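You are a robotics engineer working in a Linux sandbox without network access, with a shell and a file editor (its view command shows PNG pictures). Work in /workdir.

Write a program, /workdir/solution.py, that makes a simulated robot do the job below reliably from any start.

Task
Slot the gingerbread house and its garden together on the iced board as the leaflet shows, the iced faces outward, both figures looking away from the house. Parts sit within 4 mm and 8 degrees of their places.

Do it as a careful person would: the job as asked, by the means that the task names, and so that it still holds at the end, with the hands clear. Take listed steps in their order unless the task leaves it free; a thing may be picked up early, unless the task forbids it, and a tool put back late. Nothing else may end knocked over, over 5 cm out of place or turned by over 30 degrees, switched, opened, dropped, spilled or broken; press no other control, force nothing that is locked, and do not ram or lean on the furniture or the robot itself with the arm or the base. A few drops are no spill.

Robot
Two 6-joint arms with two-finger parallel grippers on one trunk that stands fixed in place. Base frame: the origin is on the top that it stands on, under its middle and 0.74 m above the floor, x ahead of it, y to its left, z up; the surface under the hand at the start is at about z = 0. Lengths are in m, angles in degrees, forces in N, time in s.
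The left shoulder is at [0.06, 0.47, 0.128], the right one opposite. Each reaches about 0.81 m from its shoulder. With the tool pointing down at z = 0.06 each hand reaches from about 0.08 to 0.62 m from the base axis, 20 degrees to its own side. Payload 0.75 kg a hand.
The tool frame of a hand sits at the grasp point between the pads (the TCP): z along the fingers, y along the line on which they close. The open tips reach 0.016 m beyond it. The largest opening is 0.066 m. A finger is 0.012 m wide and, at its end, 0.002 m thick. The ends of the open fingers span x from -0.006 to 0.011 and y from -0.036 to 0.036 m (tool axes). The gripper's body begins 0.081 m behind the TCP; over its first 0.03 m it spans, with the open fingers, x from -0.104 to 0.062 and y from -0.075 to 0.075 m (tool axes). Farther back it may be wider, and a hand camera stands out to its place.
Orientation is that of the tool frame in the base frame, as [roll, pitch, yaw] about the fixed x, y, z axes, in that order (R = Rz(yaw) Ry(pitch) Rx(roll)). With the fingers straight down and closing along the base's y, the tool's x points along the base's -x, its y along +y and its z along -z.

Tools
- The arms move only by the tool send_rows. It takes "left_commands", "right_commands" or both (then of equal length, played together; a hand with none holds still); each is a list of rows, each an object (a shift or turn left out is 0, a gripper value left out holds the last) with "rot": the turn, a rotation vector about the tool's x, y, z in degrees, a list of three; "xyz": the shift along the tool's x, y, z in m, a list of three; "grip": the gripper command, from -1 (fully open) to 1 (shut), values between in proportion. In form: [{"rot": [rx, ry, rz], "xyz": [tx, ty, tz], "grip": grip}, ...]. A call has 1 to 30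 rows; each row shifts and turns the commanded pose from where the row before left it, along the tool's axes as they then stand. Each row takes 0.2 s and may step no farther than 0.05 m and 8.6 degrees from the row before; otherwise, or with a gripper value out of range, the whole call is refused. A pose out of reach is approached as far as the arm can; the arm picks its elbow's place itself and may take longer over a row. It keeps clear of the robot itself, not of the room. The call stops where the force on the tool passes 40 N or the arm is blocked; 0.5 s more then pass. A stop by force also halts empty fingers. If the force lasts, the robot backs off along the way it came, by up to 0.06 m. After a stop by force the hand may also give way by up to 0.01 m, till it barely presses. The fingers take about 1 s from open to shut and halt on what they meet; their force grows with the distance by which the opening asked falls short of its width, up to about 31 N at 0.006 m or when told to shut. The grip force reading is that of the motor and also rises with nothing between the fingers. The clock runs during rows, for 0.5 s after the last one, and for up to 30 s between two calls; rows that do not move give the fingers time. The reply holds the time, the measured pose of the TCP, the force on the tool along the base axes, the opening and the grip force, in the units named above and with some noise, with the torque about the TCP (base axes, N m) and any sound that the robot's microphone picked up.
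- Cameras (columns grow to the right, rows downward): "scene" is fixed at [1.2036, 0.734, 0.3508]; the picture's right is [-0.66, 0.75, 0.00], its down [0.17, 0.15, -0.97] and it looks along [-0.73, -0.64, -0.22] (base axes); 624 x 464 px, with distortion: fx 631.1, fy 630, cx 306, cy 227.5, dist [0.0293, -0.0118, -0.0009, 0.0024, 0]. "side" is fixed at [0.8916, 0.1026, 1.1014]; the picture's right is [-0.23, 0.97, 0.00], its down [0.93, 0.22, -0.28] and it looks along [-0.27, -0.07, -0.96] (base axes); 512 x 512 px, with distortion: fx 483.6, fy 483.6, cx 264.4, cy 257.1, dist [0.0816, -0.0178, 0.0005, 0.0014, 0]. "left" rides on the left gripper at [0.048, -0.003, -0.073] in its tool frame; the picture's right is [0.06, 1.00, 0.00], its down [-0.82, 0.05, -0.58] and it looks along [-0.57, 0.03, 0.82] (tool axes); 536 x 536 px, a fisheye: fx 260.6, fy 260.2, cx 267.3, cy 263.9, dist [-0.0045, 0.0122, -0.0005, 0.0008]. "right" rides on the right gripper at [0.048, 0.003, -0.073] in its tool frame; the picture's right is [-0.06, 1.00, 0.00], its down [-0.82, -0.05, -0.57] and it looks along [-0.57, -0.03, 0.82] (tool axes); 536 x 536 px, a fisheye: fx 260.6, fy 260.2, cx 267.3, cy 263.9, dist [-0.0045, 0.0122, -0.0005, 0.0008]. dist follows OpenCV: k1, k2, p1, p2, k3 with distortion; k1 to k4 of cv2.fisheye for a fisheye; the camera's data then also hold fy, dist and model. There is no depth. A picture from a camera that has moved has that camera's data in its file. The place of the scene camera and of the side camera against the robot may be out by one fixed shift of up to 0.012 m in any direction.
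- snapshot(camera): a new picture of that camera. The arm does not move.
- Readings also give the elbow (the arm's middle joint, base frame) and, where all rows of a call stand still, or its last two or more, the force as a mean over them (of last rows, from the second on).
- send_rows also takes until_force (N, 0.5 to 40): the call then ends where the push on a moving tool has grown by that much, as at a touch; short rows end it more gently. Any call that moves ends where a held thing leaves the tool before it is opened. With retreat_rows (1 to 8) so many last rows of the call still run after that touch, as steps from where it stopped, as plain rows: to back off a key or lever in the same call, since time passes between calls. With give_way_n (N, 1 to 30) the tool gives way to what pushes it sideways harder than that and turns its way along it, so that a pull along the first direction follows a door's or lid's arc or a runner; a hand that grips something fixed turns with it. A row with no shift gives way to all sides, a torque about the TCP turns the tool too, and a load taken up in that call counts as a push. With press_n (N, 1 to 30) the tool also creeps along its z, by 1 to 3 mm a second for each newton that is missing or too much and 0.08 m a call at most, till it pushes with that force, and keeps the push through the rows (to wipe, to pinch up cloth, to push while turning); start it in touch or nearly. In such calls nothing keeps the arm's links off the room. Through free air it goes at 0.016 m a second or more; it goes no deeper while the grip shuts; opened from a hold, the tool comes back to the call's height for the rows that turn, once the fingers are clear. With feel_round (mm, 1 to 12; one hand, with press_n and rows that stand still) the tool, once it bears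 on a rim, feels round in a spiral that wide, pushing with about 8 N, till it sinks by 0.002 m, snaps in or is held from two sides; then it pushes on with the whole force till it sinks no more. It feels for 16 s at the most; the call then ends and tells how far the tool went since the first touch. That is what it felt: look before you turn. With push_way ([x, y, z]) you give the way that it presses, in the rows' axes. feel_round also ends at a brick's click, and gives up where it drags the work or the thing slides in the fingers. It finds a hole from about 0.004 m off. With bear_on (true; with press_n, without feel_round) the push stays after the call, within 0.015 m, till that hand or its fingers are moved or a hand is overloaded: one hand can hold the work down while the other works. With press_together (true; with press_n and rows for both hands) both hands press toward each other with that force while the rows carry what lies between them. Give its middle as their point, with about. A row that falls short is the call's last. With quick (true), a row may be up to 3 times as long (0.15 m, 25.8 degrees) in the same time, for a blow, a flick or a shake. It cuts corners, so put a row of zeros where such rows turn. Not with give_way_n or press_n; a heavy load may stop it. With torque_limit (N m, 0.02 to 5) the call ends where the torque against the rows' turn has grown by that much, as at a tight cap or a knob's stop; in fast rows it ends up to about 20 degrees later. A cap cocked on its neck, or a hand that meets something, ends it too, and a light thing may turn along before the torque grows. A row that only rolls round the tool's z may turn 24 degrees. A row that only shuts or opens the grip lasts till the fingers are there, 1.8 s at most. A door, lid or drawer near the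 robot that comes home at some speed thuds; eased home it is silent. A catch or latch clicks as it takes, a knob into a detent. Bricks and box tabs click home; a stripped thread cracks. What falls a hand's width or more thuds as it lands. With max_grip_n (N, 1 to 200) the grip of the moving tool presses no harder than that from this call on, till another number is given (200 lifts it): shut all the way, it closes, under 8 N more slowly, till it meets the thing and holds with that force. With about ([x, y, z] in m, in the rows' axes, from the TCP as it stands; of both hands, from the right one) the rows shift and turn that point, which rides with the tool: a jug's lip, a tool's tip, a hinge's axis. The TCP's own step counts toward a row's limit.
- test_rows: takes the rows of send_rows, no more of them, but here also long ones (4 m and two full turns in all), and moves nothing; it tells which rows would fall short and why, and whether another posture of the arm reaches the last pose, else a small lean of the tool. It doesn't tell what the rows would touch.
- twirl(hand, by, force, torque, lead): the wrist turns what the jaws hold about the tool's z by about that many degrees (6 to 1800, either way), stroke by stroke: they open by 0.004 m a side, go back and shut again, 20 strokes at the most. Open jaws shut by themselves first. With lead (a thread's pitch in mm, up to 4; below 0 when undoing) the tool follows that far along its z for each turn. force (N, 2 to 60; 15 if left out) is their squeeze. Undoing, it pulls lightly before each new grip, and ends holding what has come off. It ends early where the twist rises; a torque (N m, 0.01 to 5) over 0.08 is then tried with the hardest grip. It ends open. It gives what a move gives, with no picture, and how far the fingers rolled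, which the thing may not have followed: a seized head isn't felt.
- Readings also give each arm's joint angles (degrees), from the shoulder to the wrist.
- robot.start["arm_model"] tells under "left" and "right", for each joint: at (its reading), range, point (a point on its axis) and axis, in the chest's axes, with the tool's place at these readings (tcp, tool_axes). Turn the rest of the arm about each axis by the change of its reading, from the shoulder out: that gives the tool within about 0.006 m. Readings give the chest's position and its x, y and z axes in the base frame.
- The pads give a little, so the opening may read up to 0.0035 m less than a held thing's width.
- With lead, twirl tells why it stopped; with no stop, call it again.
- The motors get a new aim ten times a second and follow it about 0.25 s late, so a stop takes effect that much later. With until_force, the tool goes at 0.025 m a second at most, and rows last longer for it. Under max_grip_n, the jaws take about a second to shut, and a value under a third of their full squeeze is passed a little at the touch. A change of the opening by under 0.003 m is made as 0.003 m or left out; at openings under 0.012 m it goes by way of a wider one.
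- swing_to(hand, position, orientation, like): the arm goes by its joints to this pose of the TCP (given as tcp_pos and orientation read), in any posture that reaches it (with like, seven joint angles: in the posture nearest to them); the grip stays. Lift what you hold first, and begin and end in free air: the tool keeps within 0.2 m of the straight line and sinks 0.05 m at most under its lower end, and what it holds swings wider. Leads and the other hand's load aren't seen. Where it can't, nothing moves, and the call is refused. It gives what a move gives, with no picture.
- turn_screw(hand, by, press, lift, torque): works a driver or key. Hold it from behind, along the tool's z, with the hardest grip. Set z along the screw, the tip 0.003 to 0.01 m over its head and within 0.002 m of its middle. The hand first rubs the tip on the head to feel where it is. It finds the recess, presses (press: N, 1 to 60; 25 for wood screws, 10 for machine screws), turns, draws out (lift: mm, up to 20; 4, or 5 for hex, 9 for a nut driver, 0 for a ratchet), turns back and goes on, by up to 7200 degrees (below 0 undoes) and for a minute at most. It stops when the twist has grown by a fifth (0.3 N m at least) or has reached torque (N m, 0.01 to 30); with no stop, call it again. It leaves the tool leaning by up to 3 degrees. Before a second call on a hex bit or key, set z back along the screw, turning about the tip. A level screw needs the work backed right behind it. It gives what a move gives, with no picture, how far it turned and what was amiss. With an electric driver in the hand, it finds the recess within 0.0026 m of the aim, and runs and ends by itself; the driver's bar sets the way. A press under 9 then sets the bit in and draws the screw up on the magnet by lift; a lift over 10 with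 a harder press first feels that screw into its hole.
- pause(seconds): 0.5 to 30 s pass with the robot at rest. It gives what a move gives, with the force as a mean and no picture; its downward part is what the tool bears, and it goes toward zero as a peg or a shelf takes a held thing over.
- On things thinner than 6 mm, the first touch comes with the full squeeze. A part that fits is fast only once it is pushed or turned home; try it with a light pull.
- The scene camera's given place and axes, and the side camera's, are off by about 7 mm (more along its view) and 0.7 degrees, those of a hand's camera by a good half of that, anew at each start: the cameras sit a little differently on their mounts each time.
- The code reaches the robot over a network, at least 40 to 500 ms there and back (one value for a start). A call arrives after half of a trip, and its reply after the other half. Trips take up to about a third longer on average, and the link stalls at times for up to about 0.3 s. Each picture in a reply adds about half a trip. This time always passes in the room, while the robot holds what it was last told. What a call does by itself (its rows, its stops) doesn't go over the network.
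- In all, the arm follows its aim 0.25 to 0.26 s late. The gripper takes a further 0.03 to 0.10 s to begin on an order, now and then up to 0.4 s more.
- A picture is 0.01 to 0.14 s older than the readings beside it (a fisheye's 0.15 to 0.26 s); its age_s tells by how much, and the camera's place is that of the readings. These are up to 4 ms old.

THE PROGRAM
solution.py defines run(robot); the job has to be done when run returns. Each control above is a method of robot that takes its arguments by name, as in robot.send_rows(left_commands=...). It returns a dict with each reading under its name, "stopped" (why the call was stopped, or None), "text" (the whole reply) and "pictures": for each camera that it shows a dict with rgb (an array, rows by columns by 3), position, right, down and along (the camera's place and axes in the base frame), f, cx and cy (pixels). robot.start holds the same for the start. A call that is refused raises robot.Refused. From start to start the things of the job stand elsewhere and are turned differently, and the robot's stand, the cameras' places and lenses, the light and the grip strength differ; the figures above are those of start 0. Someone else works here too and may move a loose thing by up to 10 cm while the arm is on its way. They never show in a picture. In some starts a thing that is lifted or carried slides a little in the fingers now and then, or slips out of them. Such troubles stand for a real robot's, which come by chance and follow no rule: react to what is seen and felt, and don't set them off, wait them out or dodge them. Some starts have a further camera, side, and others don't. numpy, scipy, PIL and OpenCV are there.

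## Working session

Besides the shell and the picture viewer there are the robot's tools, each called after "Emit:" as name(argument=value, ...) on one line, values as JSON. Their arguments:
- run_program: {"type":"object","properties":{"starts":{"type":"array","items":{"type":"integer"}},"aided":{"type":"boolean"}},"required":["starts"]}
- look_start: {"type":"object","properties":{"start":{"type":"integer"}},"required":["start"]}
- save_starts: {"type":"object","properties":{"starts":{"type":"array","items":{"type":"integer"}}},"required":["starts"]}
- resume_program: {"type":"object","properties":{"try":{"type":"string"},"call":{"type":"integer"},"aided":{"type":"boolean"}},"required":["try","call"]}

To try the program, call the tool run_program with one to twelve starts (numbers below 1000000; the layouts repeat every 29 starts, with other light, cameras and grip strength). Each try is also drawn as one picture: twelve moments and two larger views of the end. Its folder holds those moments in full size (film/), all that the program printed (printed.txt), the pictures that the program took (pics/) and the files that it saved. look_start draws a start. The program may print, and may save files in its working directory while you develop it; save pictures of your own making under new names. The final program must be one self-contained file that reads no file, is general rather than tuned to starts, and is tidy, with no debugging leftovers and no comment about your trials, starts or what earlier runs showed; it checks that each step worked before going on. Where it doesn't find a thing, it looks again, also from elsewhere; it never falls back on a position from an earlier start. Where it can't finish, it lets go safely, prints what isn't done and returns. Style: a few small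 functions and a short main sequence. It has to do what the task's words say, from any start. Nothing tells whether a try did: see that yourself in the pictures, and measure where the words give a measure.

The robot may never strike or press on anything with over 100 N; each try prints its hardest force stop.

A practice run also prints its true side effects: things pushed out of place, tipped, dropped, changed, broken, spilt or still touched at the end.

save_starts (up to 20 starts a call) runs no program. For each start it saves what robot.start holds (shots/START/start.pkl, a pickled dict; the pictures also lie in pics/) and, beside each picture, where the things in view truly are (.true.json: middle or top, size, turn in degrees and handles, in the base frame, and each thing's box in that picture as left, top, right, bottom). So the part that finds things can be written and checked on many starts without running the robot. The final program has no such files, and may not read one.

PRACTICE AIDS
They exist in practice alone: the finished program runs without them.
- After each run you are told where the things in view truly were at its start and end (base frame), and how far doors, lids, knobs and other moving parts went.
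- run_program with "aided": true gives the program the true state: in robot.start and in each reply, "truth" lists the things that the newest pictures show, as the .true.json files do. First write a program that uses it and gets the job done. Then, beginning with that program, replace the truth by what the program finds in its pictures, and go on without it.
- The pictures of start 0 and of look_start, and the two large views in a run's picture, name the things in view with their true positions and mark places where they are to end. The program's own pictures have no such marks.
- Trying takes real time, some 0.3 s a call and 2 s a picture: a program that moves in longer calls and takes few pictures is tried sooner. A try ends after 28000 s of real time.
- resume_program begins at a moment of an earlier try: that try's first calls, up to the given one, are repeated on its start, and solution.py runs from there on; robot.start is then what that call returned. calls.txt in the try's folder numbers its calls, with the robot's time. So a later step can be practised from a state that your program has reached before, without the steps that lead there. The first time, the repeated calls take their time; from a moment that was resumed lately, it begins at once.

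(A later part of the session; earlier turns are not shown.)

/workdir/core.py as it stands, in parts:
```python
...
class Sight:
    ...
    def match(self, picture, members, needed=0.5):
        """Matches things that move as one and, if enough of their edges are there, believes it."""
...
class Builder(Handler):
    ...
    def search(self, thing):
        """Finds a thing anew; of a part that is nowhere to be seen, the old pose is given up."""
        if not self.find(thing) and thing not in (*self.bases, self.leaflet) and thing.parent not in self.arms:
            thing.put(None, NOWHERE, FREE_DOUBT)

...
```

```bash
cd /workdir && sed -n 150,308p w/lolli.txt; cat showt.py; cat show.py
```

```text
    review h 9.7 top 9.8 [1.2 2.9] inhand [-0.3 0.4 0.6 | 1.2 5.1 -1.9]
    engage 12 [0. 0.] True
    review h 10.3 top 10.4 [0.  1.8] inhand [-0.4 0.6 0.6 | 1.1 7.9 -2.4]
    engage 12 [0. 1.] True
    review h 2.6 top 2.6 [-9.5 -7.3] inhand [-1.7 0.9 -2.9 | 2.4 7.9 -1.4]
TROUBLE the lollipop is not seen where it should be call 1221 confirm <let_go <carry_out <advance <fill <attempt
MOVE lollipop left cost 3.7 width 4 lean 110 tip 0 board (451,76,164) call 1242 t 2931 STOPOVER
    review h 1.8 top 1.8 [-5.5  1.4] inhand [0.9 0.6 2.8 | -0.2 -1.0 0.1]
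DONE lollipop misses 0 seen at [0.3 -4.2 2.0 | -0.4 -0.4 0.0] misfit 0.55
MOVE lollipop left cost 0.9 width 20 lean 51 tip -11 board (451,75,164) call 1295 t 2998 
    engage 12 [0. 0.] True
    review h -0.9 top -0.8 [ 1.3 -1. ] inhand [-3.3 0.7 1.4 | 1.9 4.5 6.3]
DONE lollipop misses 0 seen at [2.7 2.6 -0.1 | -2.9 3.3 0.2] misfit 0.45
== runs/035_start56
MOVE lollipop left cost 1.5 width 20 lean 64 tip -11 board (469,44,120) call 823 t 1103 
    engage 12 [0. 0.] True
    review h -1.5 top -1.5 [ 0.8 -0. ] inhand [-0.2 0.2 -1.0 | -1.2 -1.5 -1.8]
DONE lollipop misses 0 seen at [0.1 -0.2 -0.2 | -0.2 -0.1 -0.1] misfit 0.05
MOVE lollipop left cost 2.0 width 20 lean 97 tip 0 board (469,44,120) call 887 t 1678 STOPOVER
    review h -1.7 top -1.7 [-4.  -0.5] inhand [-0.1 0.0 -1.8 | -0.3 -1.3 0.1]
DONE lollipop misses 0 seen at [1.2 -2.2 3.0 | 2.9 0.1 -0.1] misfit 0.48
MOVE lollipop left cost 1.2 width 20 lean 58 tip 11 board (462,91,167) call 970 t 1819 
    engage 12 [0. 0.] True
    review h 11.0 top 11.7 [ 4.6 -4.4] inhand [0.3 3.1 -1.0 | 11.6 -1.8 -13.6]
    engage 12 [0. 0.] True
    review h -0.1 top -0.2 [-0.3 -0.2] inhand [2.0 2.7 -2.4 | 12.1 -9.0 -12.5]
DONE lollipop misses 1 seen at [2.2 2.1 -0.4 | -2.9 2.3 -0.0] misfit 0.37
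== runs/035_start57
MOVE lollipop left cost 1.5 width 20 lean 62 tip -11 board (483,-66,135) call 729 t 1146 
    engage 12 [0. 0.] True
    review h -1.3 top -1.4 [-0.3  0.6] inhand [0.3 0.7 -0.8 | 3.8 0.5 2.8]
DONE lollipop misses 0 seen at [-0.4 0.1 0.3 | -0.1 0.1 0.1] misfit 0.10
MOVE lollipop left cost 1.6 width 20 lean 57 tip 11 board (459,10,186) call 855 t 1359 
    engage 12 [0. 0.] True
    review h -2.6 top -2.6 [-0.9  0.2] inhand [0.4 0.7 -2.0 | -0.3 0.5 -1.1]
DONE lollipop misses 0 seen at [-0.9 -0.1 -0.6 | -0.1 -0.1 0.1] misfit 0.18
== runs/035_start59
MOVE lollipop left cost 2.7 width 20 lean 98 tip 0 board (474,24,131) call 859 t 1579 STOPOVER
    review h -1.3 top -1.3 [-2.7  3. ] inhand [0.4 0.9 -3.0 | 1.1 -7.5 -3.3]
DONE lollipop misses 0 seen at [-1.1 4.0 2.2 | -2.2 -1.0 -0.1] misfit 0.58
MOVE lollipop left cost 0.9 width 20 lean 30 tip 11 board (474,24,131) call 927 t 1684 
    engage 12 [0. 0.] True
    review h 2.5 top 2.6 [ 12.7 -16.2] inhand [0.6 -0.2 -3.5 | -1.6 -1.9 -1.7]
DONE lollipop misses 0 seen at [9.8 -13.2 3.0 | 1.0 -0.9 1.5] misfit 2.07
MOVE lollipop left cost 0.0 width 20 lean 0 tip -11 board (474,24,131) call 978 t 1759 
TROUBLE the lollipop is not seen where it should be call 995 grip <take <carry_out <advance <fill <attempt
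MOVE lollipop left cost 0.0 width 20 lean 0 tip -11 board (475,24,131) call 1000 t 1788 
    engage 12 [0. 0.] True
    review h 0.5 top 0.6 [ 0.7 -0. ] inhand [-0.3 0.3 -2.6 | -0.9 1.4 -0.4]
DONE lollipop misses 0 seen at [-0.9 2.7 0.1 | -1.4 -1.8 0.2] misfit 0.34
MOVE lollipop left cost 1.8 width 20 lean 90 tip 0 board (474,23,131) call 1054 t 2246 STOPOVER
TROUBLE the right arm fell short call 1081 send <drive <travel <go <watch <bring <carry_out <advance <fill <attempt
MOVE lollipop left cost 0.1 width 18 lean 90 tip 0 board (474,23,131) call 1082 t 2409 STOPOVER
    review h -2.4 top -2.4 [-7.  -1.8] inhand [0.9 0.2 1.9 | 0.0 -9.6 1.5]
DONE lollipop misses 0 seen at [-0.5 -9.8 4.7 | 4.4 4.9 -0.1] misfit 1.44
MOVE lollipop left cost 1.7 width 20 lean 62 tip 11 board (469,90,164) call 1159 t 2540 
    engage 12 [0. 0.] True
    review h -1.5 top -1.5 [-0.5 -3.1] inhand [-0.6 0.8 -1.2 | 0.9 1.0 0.7]
DONE lollipop misses 0 seen at [-3.7 -0.2 0.0 | -0.0 -4.0 0.1] misfit 0.43
TROUBLE the left rack has moved call 1213 grip <stroke <make_room <advance <fill <attempt
== runs/035_start60
MOVE lollipop left cost 1.2 width 20 lean 50 tip 11 board (448,45,135) call 974 t 1333 
    engage 12 [0. 0.] True
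    review h -0.5 top -0.5 [ 2.  -1.6] inhand [-0.2 0.1 -0.4 | 0.9 -0.5 -1.4]
DONE lollipop misses 0 seen at [0.5 -3.2 -0.6 | 2.7 -0.4 0.2] misfit 0.41
MOVE lollipop left cost 2.1 width 20 lean 97 tip 0 board (448,45,135) call 1074 t 2291 STOPOVER
    review h -2.4 top -2.4 [-1.8  2.6] inhand [-1.6 -0.0 3.7 | -0.2 -0.1 0.4]
DONE lollipop misses 0 seen at [1.4 -4.5 -0.7 | 1.6 0.0 -0.1] misfit 0.65
MOVE lollipop left cost 1.5 width 20 lean 59 tip 11 board (448,45,135) call 1122 t 2347 
    engage 12 [0. 0.] True
    review h -1.4 top -1.4 [-0.3 -0.8] inhand [0.3 0.2 -0.3 | 1.2 -1.3 -1.1]
DONE lollipop misses 0 seen at [2.4 -1.7 -0.7 | 0.0 3.1 0.4] misfit 0.39
== runs/035_start63
MOVE lollipop left cost 1.2 width 20 lean 70 tip -11 board (490,-85,137) call 891 t 1462 
    engage 12 [0. 0.] True
    review h -0.9 top -0.9 [-0.6 -0.8] inhand [0.1 -0.2 -0.6 | 0.5 1.3 -3.1]
DONE lollipop misses 0 seen at [-0.8 -0.9 0.2 | 0.3 -0.0 0.1] misfit 0.15
TROUBLE the left rack is not seen where it should be call 965 grip <stroke <make_room <advance <fill <attempt
TROUBLE no way to bring the lollipop to its place call 1016 advance <fill <attempt
MOVE lollipop left cost 1.6 width 20 lean 59 tip 11 board (473,20,165) call 1063 t 1974 
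    engage 12 [0. 0.] True
    review h 1.2 top 1.2 [-2.  -6.2] inhand [-1.9 0.3 -0.7 | -1.9 3.0 1.8]
DONE lollipop misses 0 seen at [-0.8 -1.1 -0.6 | 1.1 -0.7 -0.0] misfit 0.21
== runs/035_start66
MOVE lollipop left cost 1.5 width 20 lean 58 tip 11 board (453,-78,134) call 864 t 1326 
    engage 12 [0. 0.] True
    review h -1.2 top -1.2 [-1.1 -2.2] inhand [-0.4 1.1 -0.4 | -0.2 1.9 -0.2]
DONE lollipop misses 0 seen at [-0.1 -2.6 -0.0 | 0.4 0.6 0.2] misfit 0.30
MOVE lollipop left cost 2.7 width 20 lean 71 tip -11 board (438,5,183) call 1004 t 1712 
    engage 12 [0. 0.] True
    review h -0.7 top -0.6 [-1.4  0.8] inhand [1.7 0.6 -2.5 | -0.4 0.1 -2.0]
DONE lollipop misses 0 seen at [0.8 -0.6 -0.4 | 0.4 1.4 -0.0] misfit 0.16
== runs/035_start67
MOVE lollipop left cost 1.2 width 20 lean 44 tip 11 board (480,46,150) call 893 t 1451 
    engage 12 [0. 0.] True
    review h -0.1 top 0.0 [-0.1 -0.3] inhand [2.8 1.5 -3.1 | 3.5 -7.3 -2.6]
DONE lollipop misses 0 seen at [3.7 1.0 -0.2 | -2.8 2.0 0.1] misfit 0.45
MOVE lollipop left cost 2.6 width 20 lean 118 tip 0 board (481,47,150) call 986 t 2245 STOPOVER
    review h -1.1 top -1.1 [-3.   2.2] inhand [-1.3 0.2 -2.7 | 0.0 -0.6 -1.0]
DONE lollipop misses 0 seen at [-1.5 4.8 -0.2 | -1.7 0.3 -0.2] misfit 0.69
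MOVE lollipop left cost 1.4 width 20 lean 59 tip 11 board (480,47,150) call 1040 t 2306 
    engage 12 [0. 0.] True
    review h -1.2 top -1.0 [-0.5 -0.1] inhand [1.5 2.1 -1.6 | 7.1 -3.6 -3.3]
DONE lollipop misses 0 seen at [2.3 -0.6 -0.3 | 0.1 3.0 0.1] misfit 0.29
== runs/035_start68
MOVE lollipop left cost 1.2 width 20 lean 53 tip 11 board (486,19,119) call 1200 t 1850 
    engage 12 [0. 0.] True
    review h 1.4 top 1.3 [ 1.9 -5.2] inhand [0.8 -0.1 -2.5 | 1.1 7.5 1.8]
DONE lollipop misses 0 seen at [4.8 -0.8 -0.5 | -1.8 3.9 0.2] misfit 0.59
MOVE lollipop left cost 2.4 width 4 lean 90 tip 0 board (486,18,119) call 1263 t 2490 STOPOVER
TROUBLE the lollipop is not seen where it should be call 1274 confirm <<genexpr> <take <carry_out <advance <fill <attemp
TROUBLE the left arm stopped: stopped in row 1 (left hand): the held thing left the tool; the commanded pose is now the 
TROUBLE the lollipop is not seen where it should be call 1338 study <fill <attempt
TROUBLE no way to bring the lollipop to its place call 1359 advance <fill <attempt
MOVE lollipop left cost 2.2 width 4 lean 90 tip 0 board (453,31,136) call 1372 t 2896 STOPOVER
TROUBLE the lollipop has moved call 1381 grip <take <carry_out <advance <fill <attempt
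TROUBLE the lollipop is not seen where it should be call 1432 study <fill <attempt
MOVE lollipop left cost 1.3 width 20 lean 62 tip 11 board (446,79,168) call 1481 t 3067 
    engage 12 [0. 0.] True
    review h -2.2 top -2.2 [0.1 0.3] inhand [0.7 -0.3 -0.9 | 1.9 -2.6 1.6]
DONE lollipop misses 0 seen at [-0.5 -0.2 -0.7 | -0.4 -0.1 0.1] misfit 0.20
== runs/035_start79
MOVE lollipop left cost 2.0 width 20 lean 59 tip -11 board (470,35,120) call 802 t 1224 
    engage 12 [0. 0.] True
    review h -1.3 top -1.3 [-0.7 -0.6] inhand [0.0 -0.1 -1.5 | 1.7 -1.8 2.2]
DONE lollipop misses 0 seen at [2.3 1.0 0.2 | -1.0 3.5 -0.2] misfit 0.31
MOVE lollipop left cost 1.8 width 20 lean 90 tip 0 board (470,35,120) call 861 t 2115 STOPOVER
    review h -1.9 top -1.9 [-4.3  2.8] inhand [-1.2 0.3 1.9 | -0.6 -3.6 0.0]
DONE lollipop misses 0 seen at [1.4 -5.0 1.2 | 0.4 1.1 0.0] misfit 0.67
MOVE lollipop left cost 1.2 width 20 lean 51 tip 11 board (461,87,166) call 947 t 2251 
    engage 12 [0. 0.] True
    review h 10.7 top 10.7 [ -4.1 -16.2] inhand [1.6 0.3 -2.7 | 0.1 0.2 -0.2]
    engage 12 [0. 0.] True
    review h 10.0 top 9.9 [ 0.3 -2.3] inhand [2.8 0.9 -3.1 | 3.2 -3.4 -1.1]
    review h 19.1 top 19.5 [ 3.7 -2.8] inhand [3.0 1.0 -2.9 | 2.9 -4.4 -2.1]
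    engage 12 [0. 1.] True
    review h 9.9 top 9.8 [-2.  -2.4] inhand [3.5 1.1 -3.0 | 4.3 -6.0 -2.1]
    engage 12 [ 0. -1.] True
    review h 9.2 top 9.1 [-0.8 -4.2] inhand [3.8 1.6 -2.9 | 6.2 -7.1 -1.7]
    review h 19.6 top 20.0 [ 1.  -4.2] inhand [3.8 1.9 -2.8 | 6.6 -7.4 -1.8]
    engage 12 [1.5 0. ] True
    review h 9.8 top 9.7 [ 0.4 -4.1] inhand [4.2 1.8 -3.1 | 7.9 -8.2 -2.4]
    engage 12 [-1.5  0. ] True
    review h 8.8 top 8.8 [-2.1 -1.1] inhand [4.6 2.4 -2.8 | 9.6 -9.8 -2.7]
    engage 12 [0. 2.] True
    review h 8.8 top 8.7 [-1.5  0.7] inhand [5.3 3.2 -2.4 | 11.7 -12.6 -3.9]
    engage 12 [ 0. -2.] True
    review h 7.5 top 7.5 [ -2.  -24.8] inhand [5.7 3.4 -2.3 | 13.2 -13.8 -5.3]
    review h 7.6 top 7.6 [ -2.1 -25.3] inhand [5.8 3.7 -2.1 | 14.7 -14.3 -6.1]
TROUBLE the lollipop is not seen where it should be call 1123 confirm <let_go <carry_out <advance <fill <attempt
MOVE lollipop left cost 1.6 width 20 lean 44 tip 11 board (462,87,166) call 1134 t 2484 
    engage 12 [0. 0.] True
    review h 5.3 top 5.3 [  8.7 -14.6] inhand [-0.1 0.5 -2.9 | 0.3 -2.7 -2.0]
    review h 1.9 top 1.9 [ 10.3 -20.6] inhand [1.2 0.6 -4.4 | 0.6 -4.8 -3.9]
TROUBLE the lollipop is not seen where it should be call 1195 confirm <let_go <carry_out <advance <fill <attempt
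MOVE lollipop left cost 1.8 width 20 lean 64 tip -11 board (461,87,166) call 1204 t 2559 
    engage 12 [0. 0.] True
    review h -0.9 top -0.8 [ 3.  -0.3] inhand [-0.8 2.3 -1.6 | 9.0 0.9 -5.3]
DONE lollipop misses 0 seen at [2.3 2.4 -0.1 | -3.0 1.4 -0.0] misfit 0.39
"""python showt.py RUN KIND N..: crops around a thing, model drawn -> w/show.png"""
import sys,glob;from show import *
import dbg;dbg.L=print
run=sorted(glob.glob('/workdir/runs/'+sys.argv[1]+'*'))[0];ims=[];W=400
for n in map(int,sys.argv[3:]):
    b,a=load(run,n);ts=[t for t in b.things if t.kind==sys.argv[2]]
    t=([t for t in ts if t.parent in b.arms] or [t for t in ts if t.parent is None] or ts)[0]
    pic,seen=b.look(a);m,r=t.bounds();p=apply(inverse(a.camera())@t.pose(),m)
    x,y=pic.project(p).astype(int);w=int(min(200,1.25*r*260/np.linalg.norm(p)));k=max(1,round(W/2/w))
    x,y=np.clip((x,y),w,536-w)
    im=vt.draw(b.sight,pic,[t]+b.sight.family(b.board)[:1],k=k) if not os.environ.get('RAW') else cv2.resize(np.uint8(np.clip(pic.rgb*255,0,255)),None,fx=k,fy=k,interpolation=cv2.INTER_CUBIC)
    ims.append(cv2.resize(im[(y-w)*k:(y+w)*k,(x-w)*k:(x+w)*k],(W,W)))
while len(ims)>4 and len(ims)%4: ims.append(ims[0]*0)
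cv2.imwrite('/workdir/w/show.png',np.vstack([np.hstack(ims[i:i+4]) for i in range(0,len(ims),4)])[:,:,::-1])
"""python show.py RUN N [N..]: look pictures with the model drawn after matching -> w/show.png"""
import sys;from dbg import *
import fake
def load(run,n):
    s,name,raw=pickle.load(open(f'{run}/look{n:03d}.pkl','rb'));b=Builder(fake.FakeRobot(0));restore(b,s);a=getattr(b,name)
    a.snapshot=lambda:Picture(a,raw);return b,a
if __name__=='__main__':
    import dbg;dbg.L=print
    run=sorted(__import__('glob').glob('/workdir/runs/'+sys.argv[1]+'*'))[0];ims=[]
    for arg in sys.argv[2:]:
        n,*crop=map(int,arg.split(','));b,a=load(run,n);pic,seen=b.look(a)
        k=1 if not crop else max(1,536//crop[2]);im=vt.draw(b.sight,pic,[t for t in b.things if t.local is not NOWHERE],k=max(k,1)) if not os.environ.get('RAW') else cv2.resize(np.uint8(np.clip(pic.rgb*255,0,255)),None,fx=k,fy=k,interpolation=cv2.INTER_CUBIC)
        if crop: x,y,w=crop;im=cv2.resize(im[y*k:(y+w)*k,x*k:(x+w)*k],(536,536))
        ims.append(im)
    while len(ims)>3 and len(ims)%3: ims.append(ims[0]*0)
    cv2.imwrite('/workdir/w/show.png',np.vstack([np.hstack(ims[i:i+3]) for i in range(0,len(ims),3)])[:,:,::-1])
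```

```bash
cd /workdir && grep -n -B6 -A12 'review h 2.5 top 2.6' runs/035_start59/log.txt | cut -c1-150; grep -n -B14 -A3 'review h 1.9 top 1.9' runs/035_start79/log.txt | cut -c1-150
```

```text
526-    engage 12 [0. 0.] True
527-      h 3.0 aside [  9.8 -17.6] rot [ 0.1  0.2 -0.2]
528-      h 1.1 aside [  9.7 -16.9] rot [ 0.1  0.5 -0.3]
529-      h 0.8 aside [ 10.  -17.2] rot [-0.   0.4 -0.1]
530-   look 175 r board:90/186 leafle:100/36 lrack:76/234 chimne:60/61 lollip:92/54
531-   look 176 l board:92/217 leafle:100/28 !lrack:100/13 lollip:100/31
532:    review h 2.5 top 2.6 [ 12.7 -16.2] rot [ 1.2 -2.8  0.1] inhand [0.6 -0.2 -3.5 | -1.6 -1.9 -1.7]
533-   release w 17.1
534-   look 177 r board:92/186 leafle:100/37 lrack:81/306 chimne:61/62 lollip:100/87 !lollip:36/25
535-   look 178 l board:92/235 leafle:100/38 lrack:98/50 lollip:100/52
536-DONE lollipop misses 0 seen at [9.8 -13.2 3.0 | 1.0 -0.9 1.5] misfit 2.07
537-MOVE lollipop left cost 0.0 width 20 lean 0 tip -11 grasp at [ 3. -0.  5.] board (474,24,131) call 978 t 1759 
538-   look 179 l board:94/244 leafle:98/56 lollip:89/91
539-   look 180 l board:97/229 leafle:100/32 lrack:93/342 lollip:100/55 lollip:52/40
540-   release w 15.1
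541-TROUBLE the lollipop is not seen where it should be call 995 grip <take <carry_out <advance <fill <attempt
542-   look 181 l board:86/182 leafle:100/19 lrack:99/251 lollip:100/85 !lollip:51/47
543-FIND lollipop True [423.5 131.2  57.3] y [-0.9, -0.42, -0.09] z [-0.12, 0.03, 0.99] on board
544-MOVE lollipop left cost 0.0 width 20 lean 0 tip -11 grasp at [-3.  0.  5.] board (475,24,131) call 1000 t 1788 
682-      h 2.6 aside [  6.9 -10.8] rot [ 8.8 -1.   0.2]
683-    engage 12 [0. 0.] True
684-      h 4.8 aside [  6.  -12.4] rot [-0.1  0.3  0.5]
685-      h 3.5 aside [  5.6 -15.1] rot [-0.4  0.6  0.3]
686-      h 3.2 aside [  5.7 -15.3] rot [-0.4  0.6  0.3]
687-   look 216 r board:81/181 lrack:88/63 chimne:85/118 lollip:78/80
688-   look 217 l board:94/99 rrack:92/156 lollip:100/32
689-    review h 5.3 top 5.3 [  8.7 -14.6] rot [ 1.  -2.4  0.9] inhand [-0.1 0.5 -2.9 | 0.3 -2.7 -2.0]
690-      h 6.1 aside [  8.2 -14.9] rot [-0.3 -0.   0.1]
691-      h 3.2 aside [  7.5 -18.2] rot [-0.6  0.3  0.5]
692-      h 0.2 aside [  7.6 -20.8] rot [-0.3  0.4  0.4]
693-      h -0.1 aside [  7.7 -20.7] rot [-0.2  0.3  0.4]
694-   look 218 r board:82/180 lrack:87/40 chimne:84/118 lollip:80/72
695-   look 219 l board:96/104 rrack:89/141 lollip:96/33
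696:    review h 1.9 top 1.9 [ 10.3 -20.6] rot [ 0.8 -2.2  1.1] inhand [1.2 0.6 -4.4 | 0.6 -4.8 -3.9]
697-   release w 17.1
698-   look 220 r board:79/182 lrack:90/153 chimne:84/117 !lollip:25/96 MISS lollipop 1
699-   look 221 l board:94/121 lrack:100/19 rrack:95/149 !lollip:8/62 MISS lollipop 2
```

```bash
cd /workdir && python showt.py 035_start59 lollipop 175 177 178 179 > /dev/null; cp w/show.png w/a.png; python show.py 035_start59 175 177 178 | cut -c1-150; cp w/show.png w/b.png; sed -n 505,526p runs/035_start59/log.txt | cut -c1-150
```

```text
   look 0 r board:92/184 leafle:100/36 lrack:76/234 chimne:60/61 lollip:92/54
   look 0 r board:91/186 leafle:100/37 lrack:81/306 chimne:60/61 lollip:100/87 !lollip:34/26
   look 0 l board:92/235 leafle:100/38 lrack:98/50 lollip:100/52
   look 168 l board:82/160 lrack:95/467 lollip:95/123
   look 169 l board:100/63 leafle:100/82 lrack:93/232 lollip:94/124 lollip:100/119
   look 170 l lrack:97/73 lollip:94/84
STUDY [527.2 490.    9.1] axis [0.11, 0.76, -0.64]
MOVE lollipop left cost 0.9 width 20 lean 30 tip 11 grasp at [ 7.6 -0.   7.2] board (474,24,131) call 927 t 1684 
   look 171 l board:100/61 lrack:100/38 lollip:99/122 lollip:78/23
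   look 172 l lrack:97/139 lollip:100/52
   grip lollipop w 17.8 err [0.3 -0.3 0.9 | -0.3 0.3 0.0] q [ -58.1   14.9  135.1   92.8   42.4 -137.8]
   look 173 r board:94/195 leafle:100/36 lrack:78/275 chimne:57/59 lollip:91/94
   look 174 l board:92/214 leafle:100/50 lollip:100/33
   inhand [-0.5 -0.0 -1.7 | -0.6 1.3 -0.8] q [ -31.8   19.2   96.2  -36.    51.  -124.4] leeway [0. 0.]
      h 22.0 aside [-0.2  1.5] rot [11.1  0.4 -0.1]
      h 16.1 aside [1.1 1.6] rot [10.7 -0.1 -0.1]
      h 14.6 aside [1.4 1.8] rot [10.8 -0.3 -0.2]
      h 14.9 aside [1.  1.6] rot [10.8 -0.2 -0.3]
      h 15.5 aside [0.9 1.3] rot [10.9 -0.2 -0.1]
      h 11.3 aside [-1.8  0.9] rot [10.8  0.5 -0.1]
      h 11.7 aside [-1.8  0.1] rot [10.7  0.5 -0.1]
      h 9.9 aside [ 3.  -5.8] rot [ 9.6 -0.2 -0.5]
      h 7.3 aside [  4.9 -12.3] rot [ 8.9 -0.5 -0.4]
      h 3.3 aside [  9.9 -18.5] rot [ 7.6 -1.3 -1. ]
    engage 12 [0. 0.] True
```

View /workdir/w/b.png

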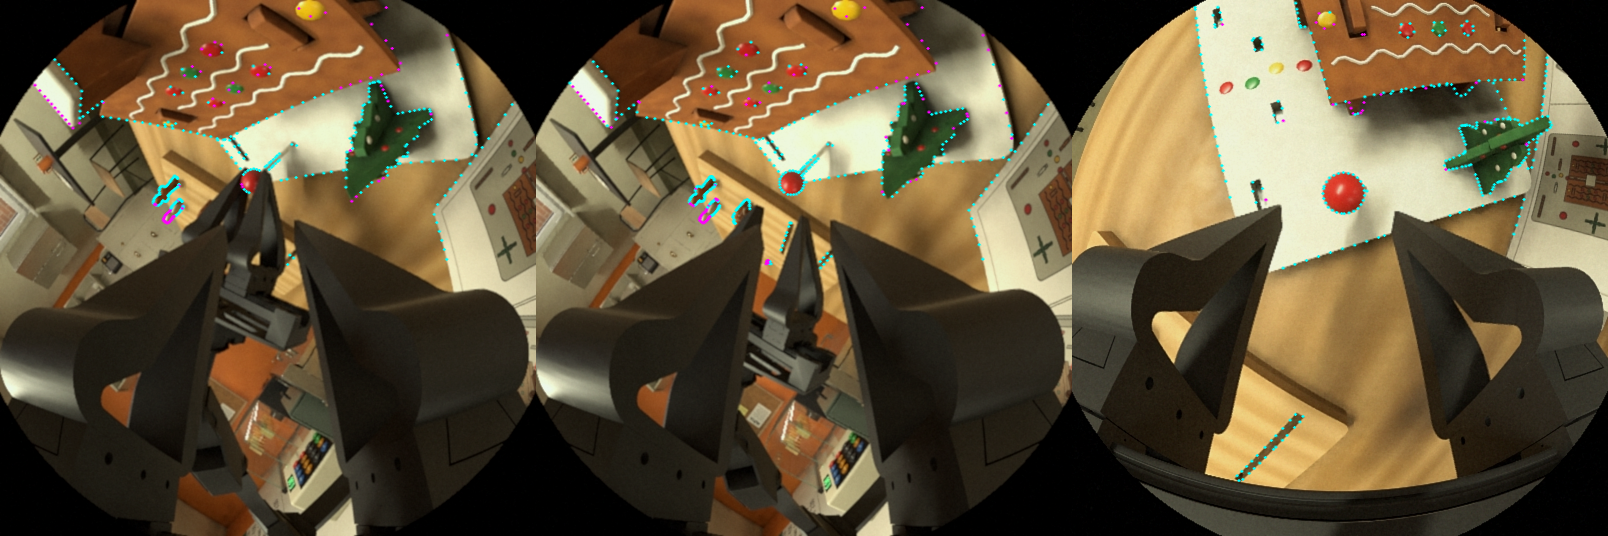

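```bash
cd /workdir && RAW=1 python show.py 035_start59 173,200,90,134 175,200,90,134 177,200,90,134 179,170,60,268 180,170,60,268 181,170,60,268 >/dev/null
```

```text
(no output)
```

View /workdir/w/show.png

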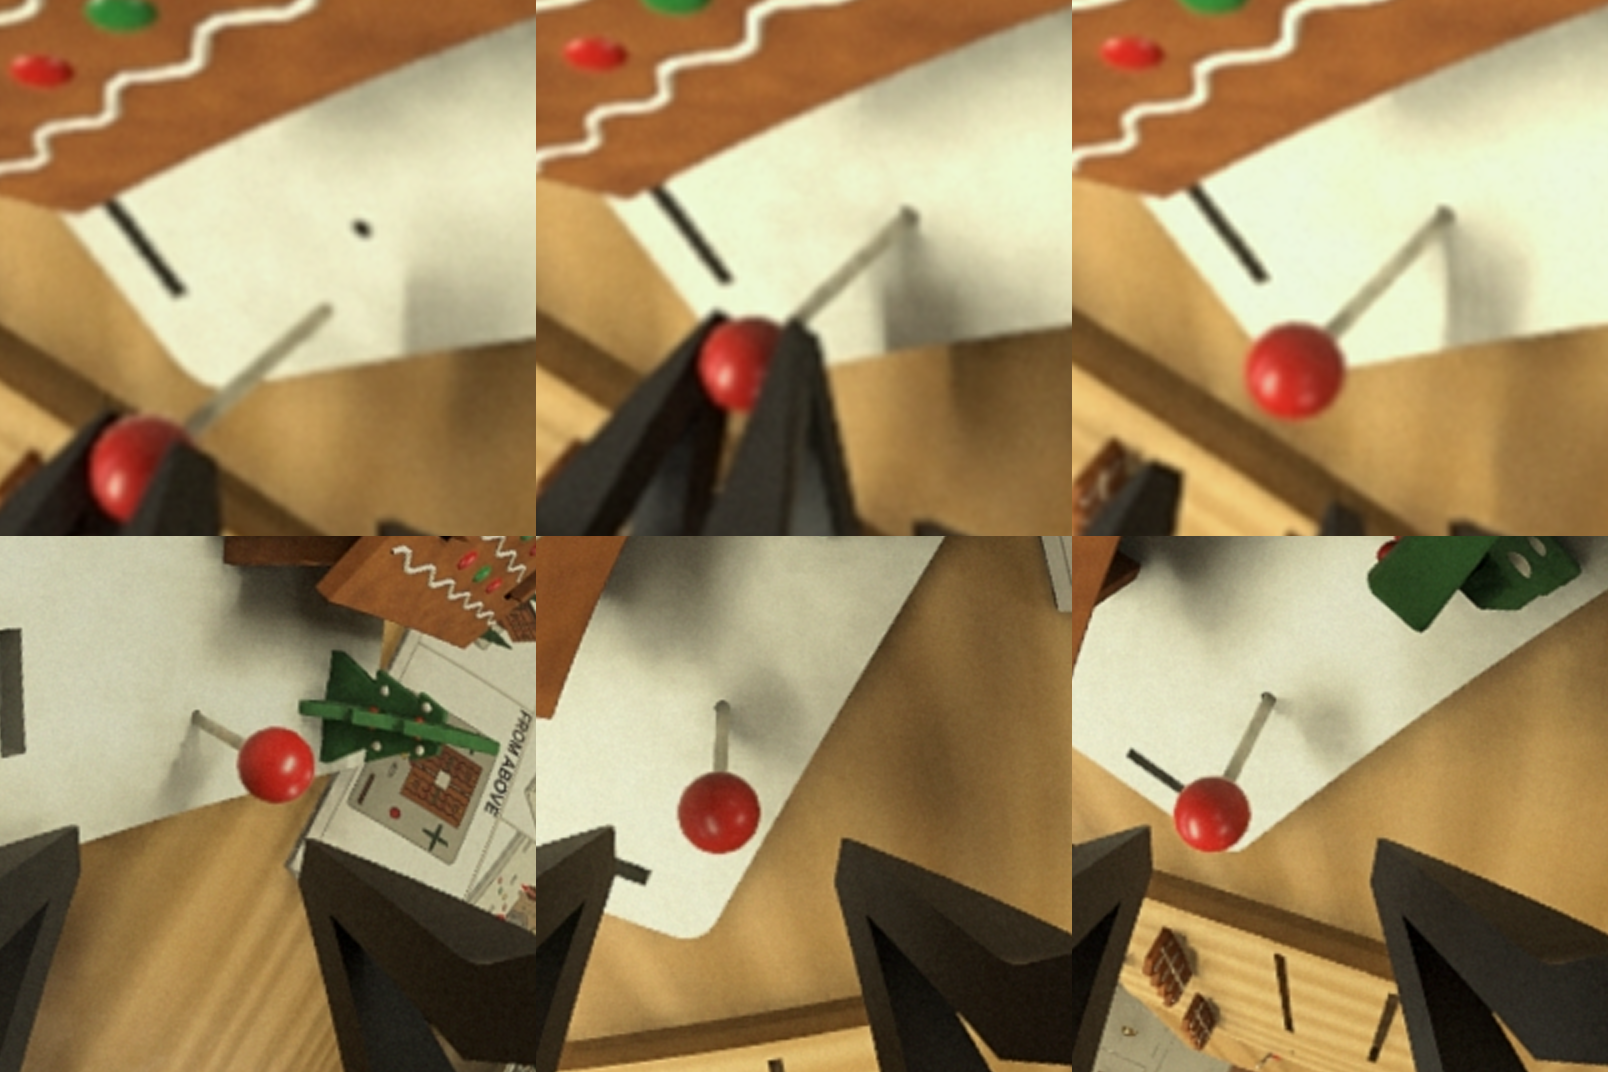

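```bash
cd /workdir && cat > t40.py <<'E'
import glob,re,sys,numpy as np
rows=[]
for f in sorted(glob.glob('runs/03[2-9]_start*/log.txt')+glob.glob('runs/04*_start*/log.txt')):
    on=False;tr=[];n=0
    for l in open(f):
        if l.startswith('MOVE'):
            on=l.startswith('MOVE lollipop') and 'STOPOVER' not in l;tr=[];n=0
            if on: tip=int(re.search(r'tip (-?\d+)',l)[1]);lean=int(re.search(r'lean (\d+)',l)[1])
        if not on: continue
        m=re.match(r'      h (\S+) aside \[(.*?)\]',l)
        if m: tr.append((float(m[1]),*map(float,m[2].split())))
        if 'review' in l or 'inhand' in l: tr=[]
        if 'engage' in l:
            # first row under 13
            k=next((i for i,t in enumerate(tr) if t[0]<12.8 and i>0 and (i==len(tr)-1 or tr[i+1][0]<13)),None)
            if k is None: continue
            s=np.sign(tip) or 1
            ok=k==len(tr)-1 and 'True' in l
            rows.append((f[5:16],n,tip,lean,tr[k-1][0],s*tr[k-1][1],s*tr[k-1][2],tr[k][0],s*tr[k][1],s*tr[k][2],len(tr)-1-k,ok));n+=1
for r in rows:
    if r[1]<3: print('%s n%d tip %3d lean %2d | %5.1f %5.1f %5.1f -> %5.1f %5.1f %5.1f more %d %s'%r)
E
python t40.py
```

```text
032_start30 n0 tip  11 lean 81 |  15.5   0.3   1.6 ->  10.4  -0.8   0.9 more 2 False
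032_start30 n0 tip  11 lean 59 |  15.0   0.7   0.5 ->   4.0   0.8   0.8 more 0 True
032_start33 n0 tip -11 lean 59 |  15.8   0.4   1.1 ->   5.7   0.5   2.4 more 0 True
032_start33 n0 tip -11 lean 58 |  13.3  -0.5   1.8 ->   8.9   0.3   0.8 more 0 True
032_start33 n1 tip -11 lean 58 |  16.5   0.2   1.1 ->   9.1   0.6   1.0 more 2 False
032_start33 n2 tip -11 lean 58 |  17.8  -0.2   0.1 ->   7.8  -0.2   1.1 more 0 True
032_start35 n0 tip -11 lean 70 |  15.2  -1.1   0.1 ->   9.9   0.6   0.7 more 2 False
032_start35 n1 tip -11 lean 70 |  15.1  -0.5   1.1 ->   4.4  -0.5   1.3 more 0 True
032_start35 n0 tip -11 lean 57 |  13.7  -1.4   2.7 ->   8.9   0.8   2.1 more 0 True
032_start35 n1 tip -11 lean 57 |  15.9   0.9   2.4 ->   8.3   0.7   1.5 more 0 True
032_start35 n2 tip -11 lean 57 |  17.5   0.9   0.1 ->   5.4   1.1   0.3 more 0 True
032_start37 n0 tip  11 lean 57 |  14.0   0.7   0.4 ->   3.9   1.4   0.4 more 0 True
032_start38 n0 tip  11 lean 40 |  15.5  -0.0   1.1 ->  10.8   0.5   0.6 more 2 False
032_start39 n0 tip -11 lean 51 |  15.4  -0.8   0.4 ->   6.0  -0.6   1.0 more 0 True
032_start39 n0 tip  11 lean 59 |  16.0   0.3   0.7 ->   3.8   0.7   0.9 more 0 True
034_start41 n0 tip -11 lean 64 |  14.7   0.9   1.4 ->   3.4   0.4   2.3 more 0 True
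034_start41 n0 tip  11 lean 70 |  15.2   0.4   1.0 ->  10.4  -0.9   0.2 more 2 False
034_start41 n0 tip -11 lean 10 |  15.0  -1.0   0.7 ->   9.7   1.1   1.3 more 2 False
034_start41 n1 tip -11 lean 10 |  14.3  -1.1   0.0 ->  10.4  -0.1   1.4 more 2 False
034_start41 n2 tip -11 lean 10 |  14.5   0.4  -0.4 ->  10.1   0.1   0.3 more 4 False
034_start43 n0 tip -11 lean 64 |  14.0  -0.9   0.7 ->   9.6  -0.4  -0.4 more 2 False
034_start43 n0 tip  11 lean 64 |  16.7  -0.7  -0.7 ->   5.6   0.3   0.0 more 0 True
034_start45 n0 tip -11 lean 66 |  15.3   1.1   1.5 ->  10.2   0.3   1.8 more 2 False
034_start45 n0 tip  11 lean 62 |  15.0  -0.4   0.7 ->   7.0  -0.1   0.5 more 0 True
034_start46 n0 tip -11 lean 60 |  15.5  -1.4   1.0 ->   6.1  -1.1   1.1 more 0 True
034_start46 n0 tip -11 lean 58 |  14.3   0.3   1.0 ->   6.4   0.9   1.1 more 0 True
034_start48 n0 tip  11 lean 59 |  14.6   1.3   0.3 ->   9.1  -1.2   1.3 more 2 False
034_start48 n0 tip  11 lean 58 |  15.2   0.3   1.4 ->   6.3   0.6   0.9 more 0 True
034_start49 n0 tip  11 lean 53 |  15.6   0.6   1.4 ->   8.1   0.1   0.2 more 0 True
034_start49 n0 tip  11 lean 70 |  15.9   0.2   0.5 ->   9.2  -0.2   0.6 more 2 False
034_start49 n1 tip  11 lean 70 |  16.4   0.4   0.9 ->   4.5  -0.0   0.4 more 0 True
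034_start52 n0 tip -11 lean  0 |  14.3   0.2   0.7 ->   7.4   0.0   1.4 more 0 True
034_start52 n0 tip  11 lean 59 |  21.6  -1.8  -1.2 ->   5.4   0.6   1.2 more 0 True
035_start53 n0 tip  11 lean 40 |  15.3   0.0   1.2 ->   5.6  -1.3   0.1 more 0 True
035_start53 n0 tip -11 lean 62 |  14.9  -1.1   0.8 ->  11.0   0.9   0.8 more 2 False
035_start53 n1 tip -11 lean 62 |  15.6  -0.7   1.4 ->   9.3  -0.0   0.5 more 2 False
035_start54 n0 tip -11 lean 57 |  15.8  -0.3   1.2 ->   6.7   0.2   1.4 more 0 True
035_start54 n0 tip -11 lean 59 |  15.8  -0.2   1.6 ->   9.3   0.8   1.7 more 2 False
035_start55 n0 tip -11 lean 70 |  13.3   0.5   2.2 ->   9.4   0.7   1.4 more 2 False
035_start55 n0 tip  11 lean 45 |  15.7   0.2   0.3 ->  10.4  -0.2   1.8 more 2 False
035_start55 n1 tip  11 lean 45 |  15.1  -0.0   0.4 ->   8.3  -0.8   0.9 more 0 True
035_start55 n2 tip  11 lean 45 |  15.9  -0.2   1.9 ->   8.5  -0.3   2.6 more 0 True
035_start55 n0 tip  11 lean 42 |  17.3   0.6   2.0 ->   8.1   0.4   1.2 more 0 True
035_start55 n1 tip  11 lean 42 |  15.5  -0.1   0.5 ->   8.6   0.4   0.3 more 0 True
035_start55 n2 tip  11 lean 42 |  14.7   0.4   1.7 ->   9.4  -0.3   2.6 more 2 False
035_start55 n0 tip -11 lean 51 |  14.8  -1.0   0.8 ->   9.7  -0.0   0.9 more 2 False
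035_start56 n0 tip -11 lean 64 |  13.2  -0.9   0.5 ->   5.0  -1.2   0.4 more 0 True
035_start56 n0 tip  11 lean 58 |  14.5   1.1   0.6 ->  10.2  -0.4   0.2 more 2 False
035_start56 n1 tip  11 lean 58 |  12.0   2.5   1.6 ->  12.4   1.9   1.2 more 3 False
035_start57 n0 tip -11 lean 62 |  16.0   0.5   1.5 ->   5.9   1.0   1.7 more 0 True
035_start57 n0 tip  11 lean 57 |  15.0   0.2   0.8 ->   6.0   0.2   0.5 more 0 True
035_start59 n0 tip  11 lean 30 |  15.5   0.9   1.3 ->  11.3  -1.8   0.9 more 4 False
035_start59 n0 tip -11 lean  0 |  16.4   0.6   0.8 ->   6.7   0.3   0.7 more 0 True
035_start59 n0 tip  11 lean 62 |  15.2  -0.1   0.0 ->   8.8  -0.8   0.3 more 0 True
035_start60 n0 tip  11 lean 50 |  15.3   1.1   1.0 ->   6.3   1.1  -0.6 more 0 True
035_start60 n0 tip  11 lean 59 |  14.0   0.9   0.5 ->  12.5   1.3   0.7 more 1 False
035_start63 n0 tip -11 lean 70 |  15.5  -0.3   1.5 ->   7.5   0.1   1.4 more 0 True
035_start63 n0 tip  11 lean 59 |  14.9   0.0   0.6 ->   9.4  -0.7   0.3 more 2 False
035_start66 n0 tip  11 lean 58 |  15.1   0.1   0.6 ->   9.0  -1.3   1.3 more 2 False
035_start66 n0 tip -11 lean 71 |  17.2   0.1   0.9 ->   6.9   0.1  -0.0 more 0 True
035_start67 n0 tip  11 lean 44 |  14.4   1.4   0.2 ->  10.4  -0.2   0.1 more 2 False
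035_start67 n0 tip  11 lean 59 |  16.3   0.2   1.1 ->   9.3  -0.1   1.1 more 2 False
035_start68 n0 tip  11 lean 53 |  15.1   1.1   1.0 ->  10.4  -0.0   1.1 more 2 False
035_start68 n0 tip  11 lean 62 |  16.3  -1.2   0.3 ->   4.1  -0.3  -0.4 more 0 True
035_start79 n0 tip -11 lean 59 |  16.5  -0.0   1.4 ->   6.0   0.5   2.5 more 0 True
035_start79 n0 tip  11 lean 51 |  15.1   0.1   0.3 ->  10.4  -0.8   0.4 more 2 False
035_start79 n1 tip  11 lean 51 |  13.8   1.3   0.8 ->   7.3  -0.0   1.0 more 0 True
035_start79 n2 tip  11 lean 51 |  15.8   0.2   0.5 ->   8.1  -0.0   0.9 more 0 True
035_start79 n0 tip  11 lean 44 |  16.2   0.4  -0.1 ->   9.8   0.1  -0.4 more 2 False
035_start79 n0 tip -11 lean 64 |  15.4  -1.2   2.3 ->  10.9   0.8   2.4 more 2 False
```

```bash
cd /workdir && cat > t41.py <<'E'
import glob,re,sys,numpy as np
for f in sorted(glob.glob('runs/03[2-9]_start*/log.txt')+glob.glob('runs/04*_start*/log.txt')):
    if len(sys.argv)>1 and not any(a in f for a in sys.argv[1:]): continue
    on=False;tr=[];n=0;pend=None
    for l in open(f):
        if l.startswith('MOVE'):
            on=l.startswith('MOVE lollipop') and 'STOPOVER' not in l;tr=[];n=0
            if on: tip=int(re.search(r'tip (-?\d+)',l)[1]);s=np.sign(tip) or 1
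        if not on: continue
        m=re.match(r'      h (\S+) aside \[(.*?)\]',l)
        if m: tr.append((float(m[1]),*map(float,m[2].split())))
        if 'engage' in l:
            k=next((i for i,t in enumerate(tr) if t[0]<12.8 and i>0 and (i==len(tr)-1 or tr[i+1][0]<13)),0)
            pend='%s n%d '%(f[5:16],n)+' '.join('(%.0f %.1f %.1f)'%(t[0],s*t[1],s*t[2]) for t in tr[k:]);n+=1;more=len(tr)-1-k
        if 'review' in l and pend:
            m=re.search(r'review h (\S+) top \S+ \[(.*?)\]',l);a=list(map(float,m[2].split()))
            if more or float(m[1])>4: print(pend,'=> %s %.1f %.1f'%(m[1],s*a[0],s*a[1]),'OK' if float(m[1])<4 and np.hypot(*a)<7 else 'MISS')
            pend=None
        if 'review' in l or 'inhand' in l: tr=[]
E
python t41.py
```

```text
Traceback (most recent call last):
  File "/workdir/t41.py", line 16, in <module>
    m=re.search(r'review h (\S+) top \S+ \[(.*?)\]',l);a=list(map(float,m[2].split()))
                                                                        ~^^^
TypeError: 'NoneType' object is not subscriptable
```

```bash
cd /workdir && sed -i 's/review h (\\S+) top \\S+ \\\[/review h (\\S+) .*?\\[/' t41.py && python t41.py
```

```text
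032_start33 n0 (9 0.3 0.8) => 9.7 0.4 3.4 MISS
032_start33 n1 (9 0.6 1.0) (9 -1.2 -0.5) (8 -4.3 -0.9) => 10.4 -1.5 0.4 MISS
032_start35 n0 (10 0.6 0.7) (10 0.6 -0.1) (8 -0.3 -2.5) => 10.5 0.7 0.5 MISS
032_start35 n0 (9 0.8 2.1) => 9.5 1.8 -0.7 MISS
032_start35 n1 (8 0.7 1.5) => 9.2 2.3 -0.0 MISS
034_start41 n0 (10 -0.9 0.2) (10 -0.2 -1.9) (2 3.9 -3.8) => 1.7 -1.3 0.1 OK
034_start41 n0 (10 1.1 1.3) (10 1.4 -0.1) (7 2.4 -4.2) => 10.8 3.1 -2.3 MISS
034_start41 n1 (10 -0.1 1.4) (10 1.8 -2.6) (7 0.9 -7.3) => 10.5 -2.5 -2.3 MISS
034_start41 n2 (10 0.1 0.3) (10 0.3 -0.3) (9 -0.1 -1.4) (10 -0.3 -4.1) (9 -0.9 -5.0) => 11.3 1.2 -3.6 MISS
034_start41 n3 (10 1.5 2.0) (10 3.0 -1.2) (9 2.2 -2.3) (9 2.6 -3.2) (8 2.4 -3.9) => 11.6 6.4 0.1 MISS
034_start43 n0 (10 -0.4 -0.4) (6 -0.9 -0.1) (1 -2.1 -2.7) => -1.9 0.1 0.8 OK
034_start45 n0 (10 0.3 1.8) (10 0.0 1.2) (-0 4.0 4.4) => -0.5 1.6 -0.6 OK
034_start48 n0 (9 -1.2 1.3) (9 -1.4 1.0) (2 -1.4 -6.0) => 0.0 -0.9 -5.4 OK
034_start49 n0 (9 -0.2 0.6) (10 0.5 -3.0) (8 1.3 -6.7) => 10.3 0.5 -5.1 MISS
035_start53 n0 (11 0.9 0.8) (11 1.6 0.1) (7 4.3 -5.2) => 10.9 8.7 -3.8 MISS
035_start53 n1 (9 -0.0 0.5) (9 0.1 0.4) (4 3.2 -7.0) => 7.1 7.7 -6.6 MISS
035_start54 n0 (9 0.8 1.7) (9 -0.6 -1.0) (2 -5.8 -2.4) => 0.4 1.8 0.2 OK
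035_start55 n0 (9 0.7 1.4) (10 0.6 0.8) (2 2.6 2.0) => -1.3 2.6 -0.2 OK
035_start55 n0 (10 -0.2 1.8) (10 -0.1 1.9) (6 -4.7 -4.1) => 10.9 -7.3 -1.4 MISS
035_start55 n1 (8 -0.8 0.9) => 9.7 -1.7 3.2 MISS
035_start55 n2 (8 -0.3 2.6) => 10.1 -2.1 5.5 MISS
035_start55 n3 (8 -0.4 0.2) => 8.4 -1.8 2.5 MISS
035_start55 n4 (8 1.4 -0.1) => 9.1 1.2 2.8 MISS
035_start55 n5 (8 -1.1 1.5) => 9.4 -2.3 4.4 MISS
035_start55 n6 (8 0.1 3.7) => 9.8 -0.5 7.3 MISS
035_start55 n7 (9 -0.0 -0.2) => 10.0 0.3 4.3 MISS
035_start55 n8 (9 2.3 2.3) => 9.8 3.4 6.8 MISS
035_start55 n9 (8 -3.0 0.7) => 11.2 -4.8 5.9 MISS
035_start55 n0 (8 0.4 1.2) => 9.7 1.2 2.9 MISS
035_start55 n1 (9 0.4 0.3) => 10.3 0.0 1.8 MISS
035_start55 n2 (9 -0.3 2.6) (9 -0.5 2.4) (-2 -3.6 -6.9) => 2.6 -9.5 -7.3 MISS
035_start55 n0 (10 -0.0 0.9) (5 -1.5 0.0) (1 -4.5 -1.3) => -0.9 -1.3 1.0 OK
035_start56 n0 (10 -0.4 0.2) (11 0.4 -5.5) (4 7.9 -18.2) => 11.0 4.6 -4.4 MISS
035_start56 n1 (12 1.9 1.2) (12 1.4 1.1) (12 2.4 0.2) (6 1.4 0.8) => -0.1 -0.3 -0.2 OK
035_start59 n0 (11 -1.8 0.9) (12 -1.8 0.1) (10 3.0 -5.8) (7 4.9 -12.3) (3 9.9 -18.5) => 2.5 12.7 -16.2 MISS
035_start60 n0 (12 1.3 0.7) (3 0.8 0.8) => -1.4 -0.3 -0.8 OK
035_start63 n0 (9 -0.7 0.3) (9 -1.4 -2.6) (1 1.1 -6.0) => 1.2 -2.0 -6.2 OK
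035_start66 n0 (9 -1.3 1.3) (9 -2.1 1.3) (2 -0.7 -2.9) => -1.2 -1.1 -2.2 OK
035_start67 n0 (10 -0.2 0.1) (11 0.2 -0.6) (3 7.3 -2.0) => -0.1 -0.1 -0.3 OK
035_start67 n0 (9 -0.1 1.1) (10 -0.4 -1.2) (2 2.5 -4.5) => -1.2 -0.5 -0.1 OK
035_start68 n0 (10 -0.0 1.1) (10 0.1 0.3) (6 6.8 -2.4) => 1.4 1.9 -5.2 OK
035_start79 n0 (10 -0.8 0.4) (11 -2.1 -3.6) (6 -0.8 -13.4) => 10.7 -4.1 -16.2 MISS
035_start79 n1 (7 -0.0 1.0) => 10.0 0.3 -2.3 MISS
035_start79 n2 (8 -0.0 0.9) => 9.9 -2.0 -2.4 MISS
035_start79 n3 (6 0.3 -1.1) => 9.2 -0.8 -4.2 MISS
035_start79 n4 (6 2.3 -0.6) => 9.8 0.4 -4.1 MISS
035_start79 n5 (12 0.6 -0.5) (13 0.2 -0.2) (13 -0.1 0.0) (6 -0.4 0.8) => 8.8 -2.1 -1.1 MISS
035_start79 n6 (5 0.9 2.8) => 8.8 -1.5 0.7 MISS
035_start79 n7 (10 -0.3 -7.8) (11 -1.5 -16.2) (4 1.2 -22.7) => 7.5 -2.0 -24.8 MISS
035_start79 n0 (10 0.1 -0.4) (10 -0.3 -0.5) (3 6.9 -10.8) => 5.3 8.7 -14.6 MISS
035_start79 n0 (11 0.8 2.4) (11 1.5 -0.6) (4 -1.9 -0.4) => -0.9 -3.0 0.3 OK
```

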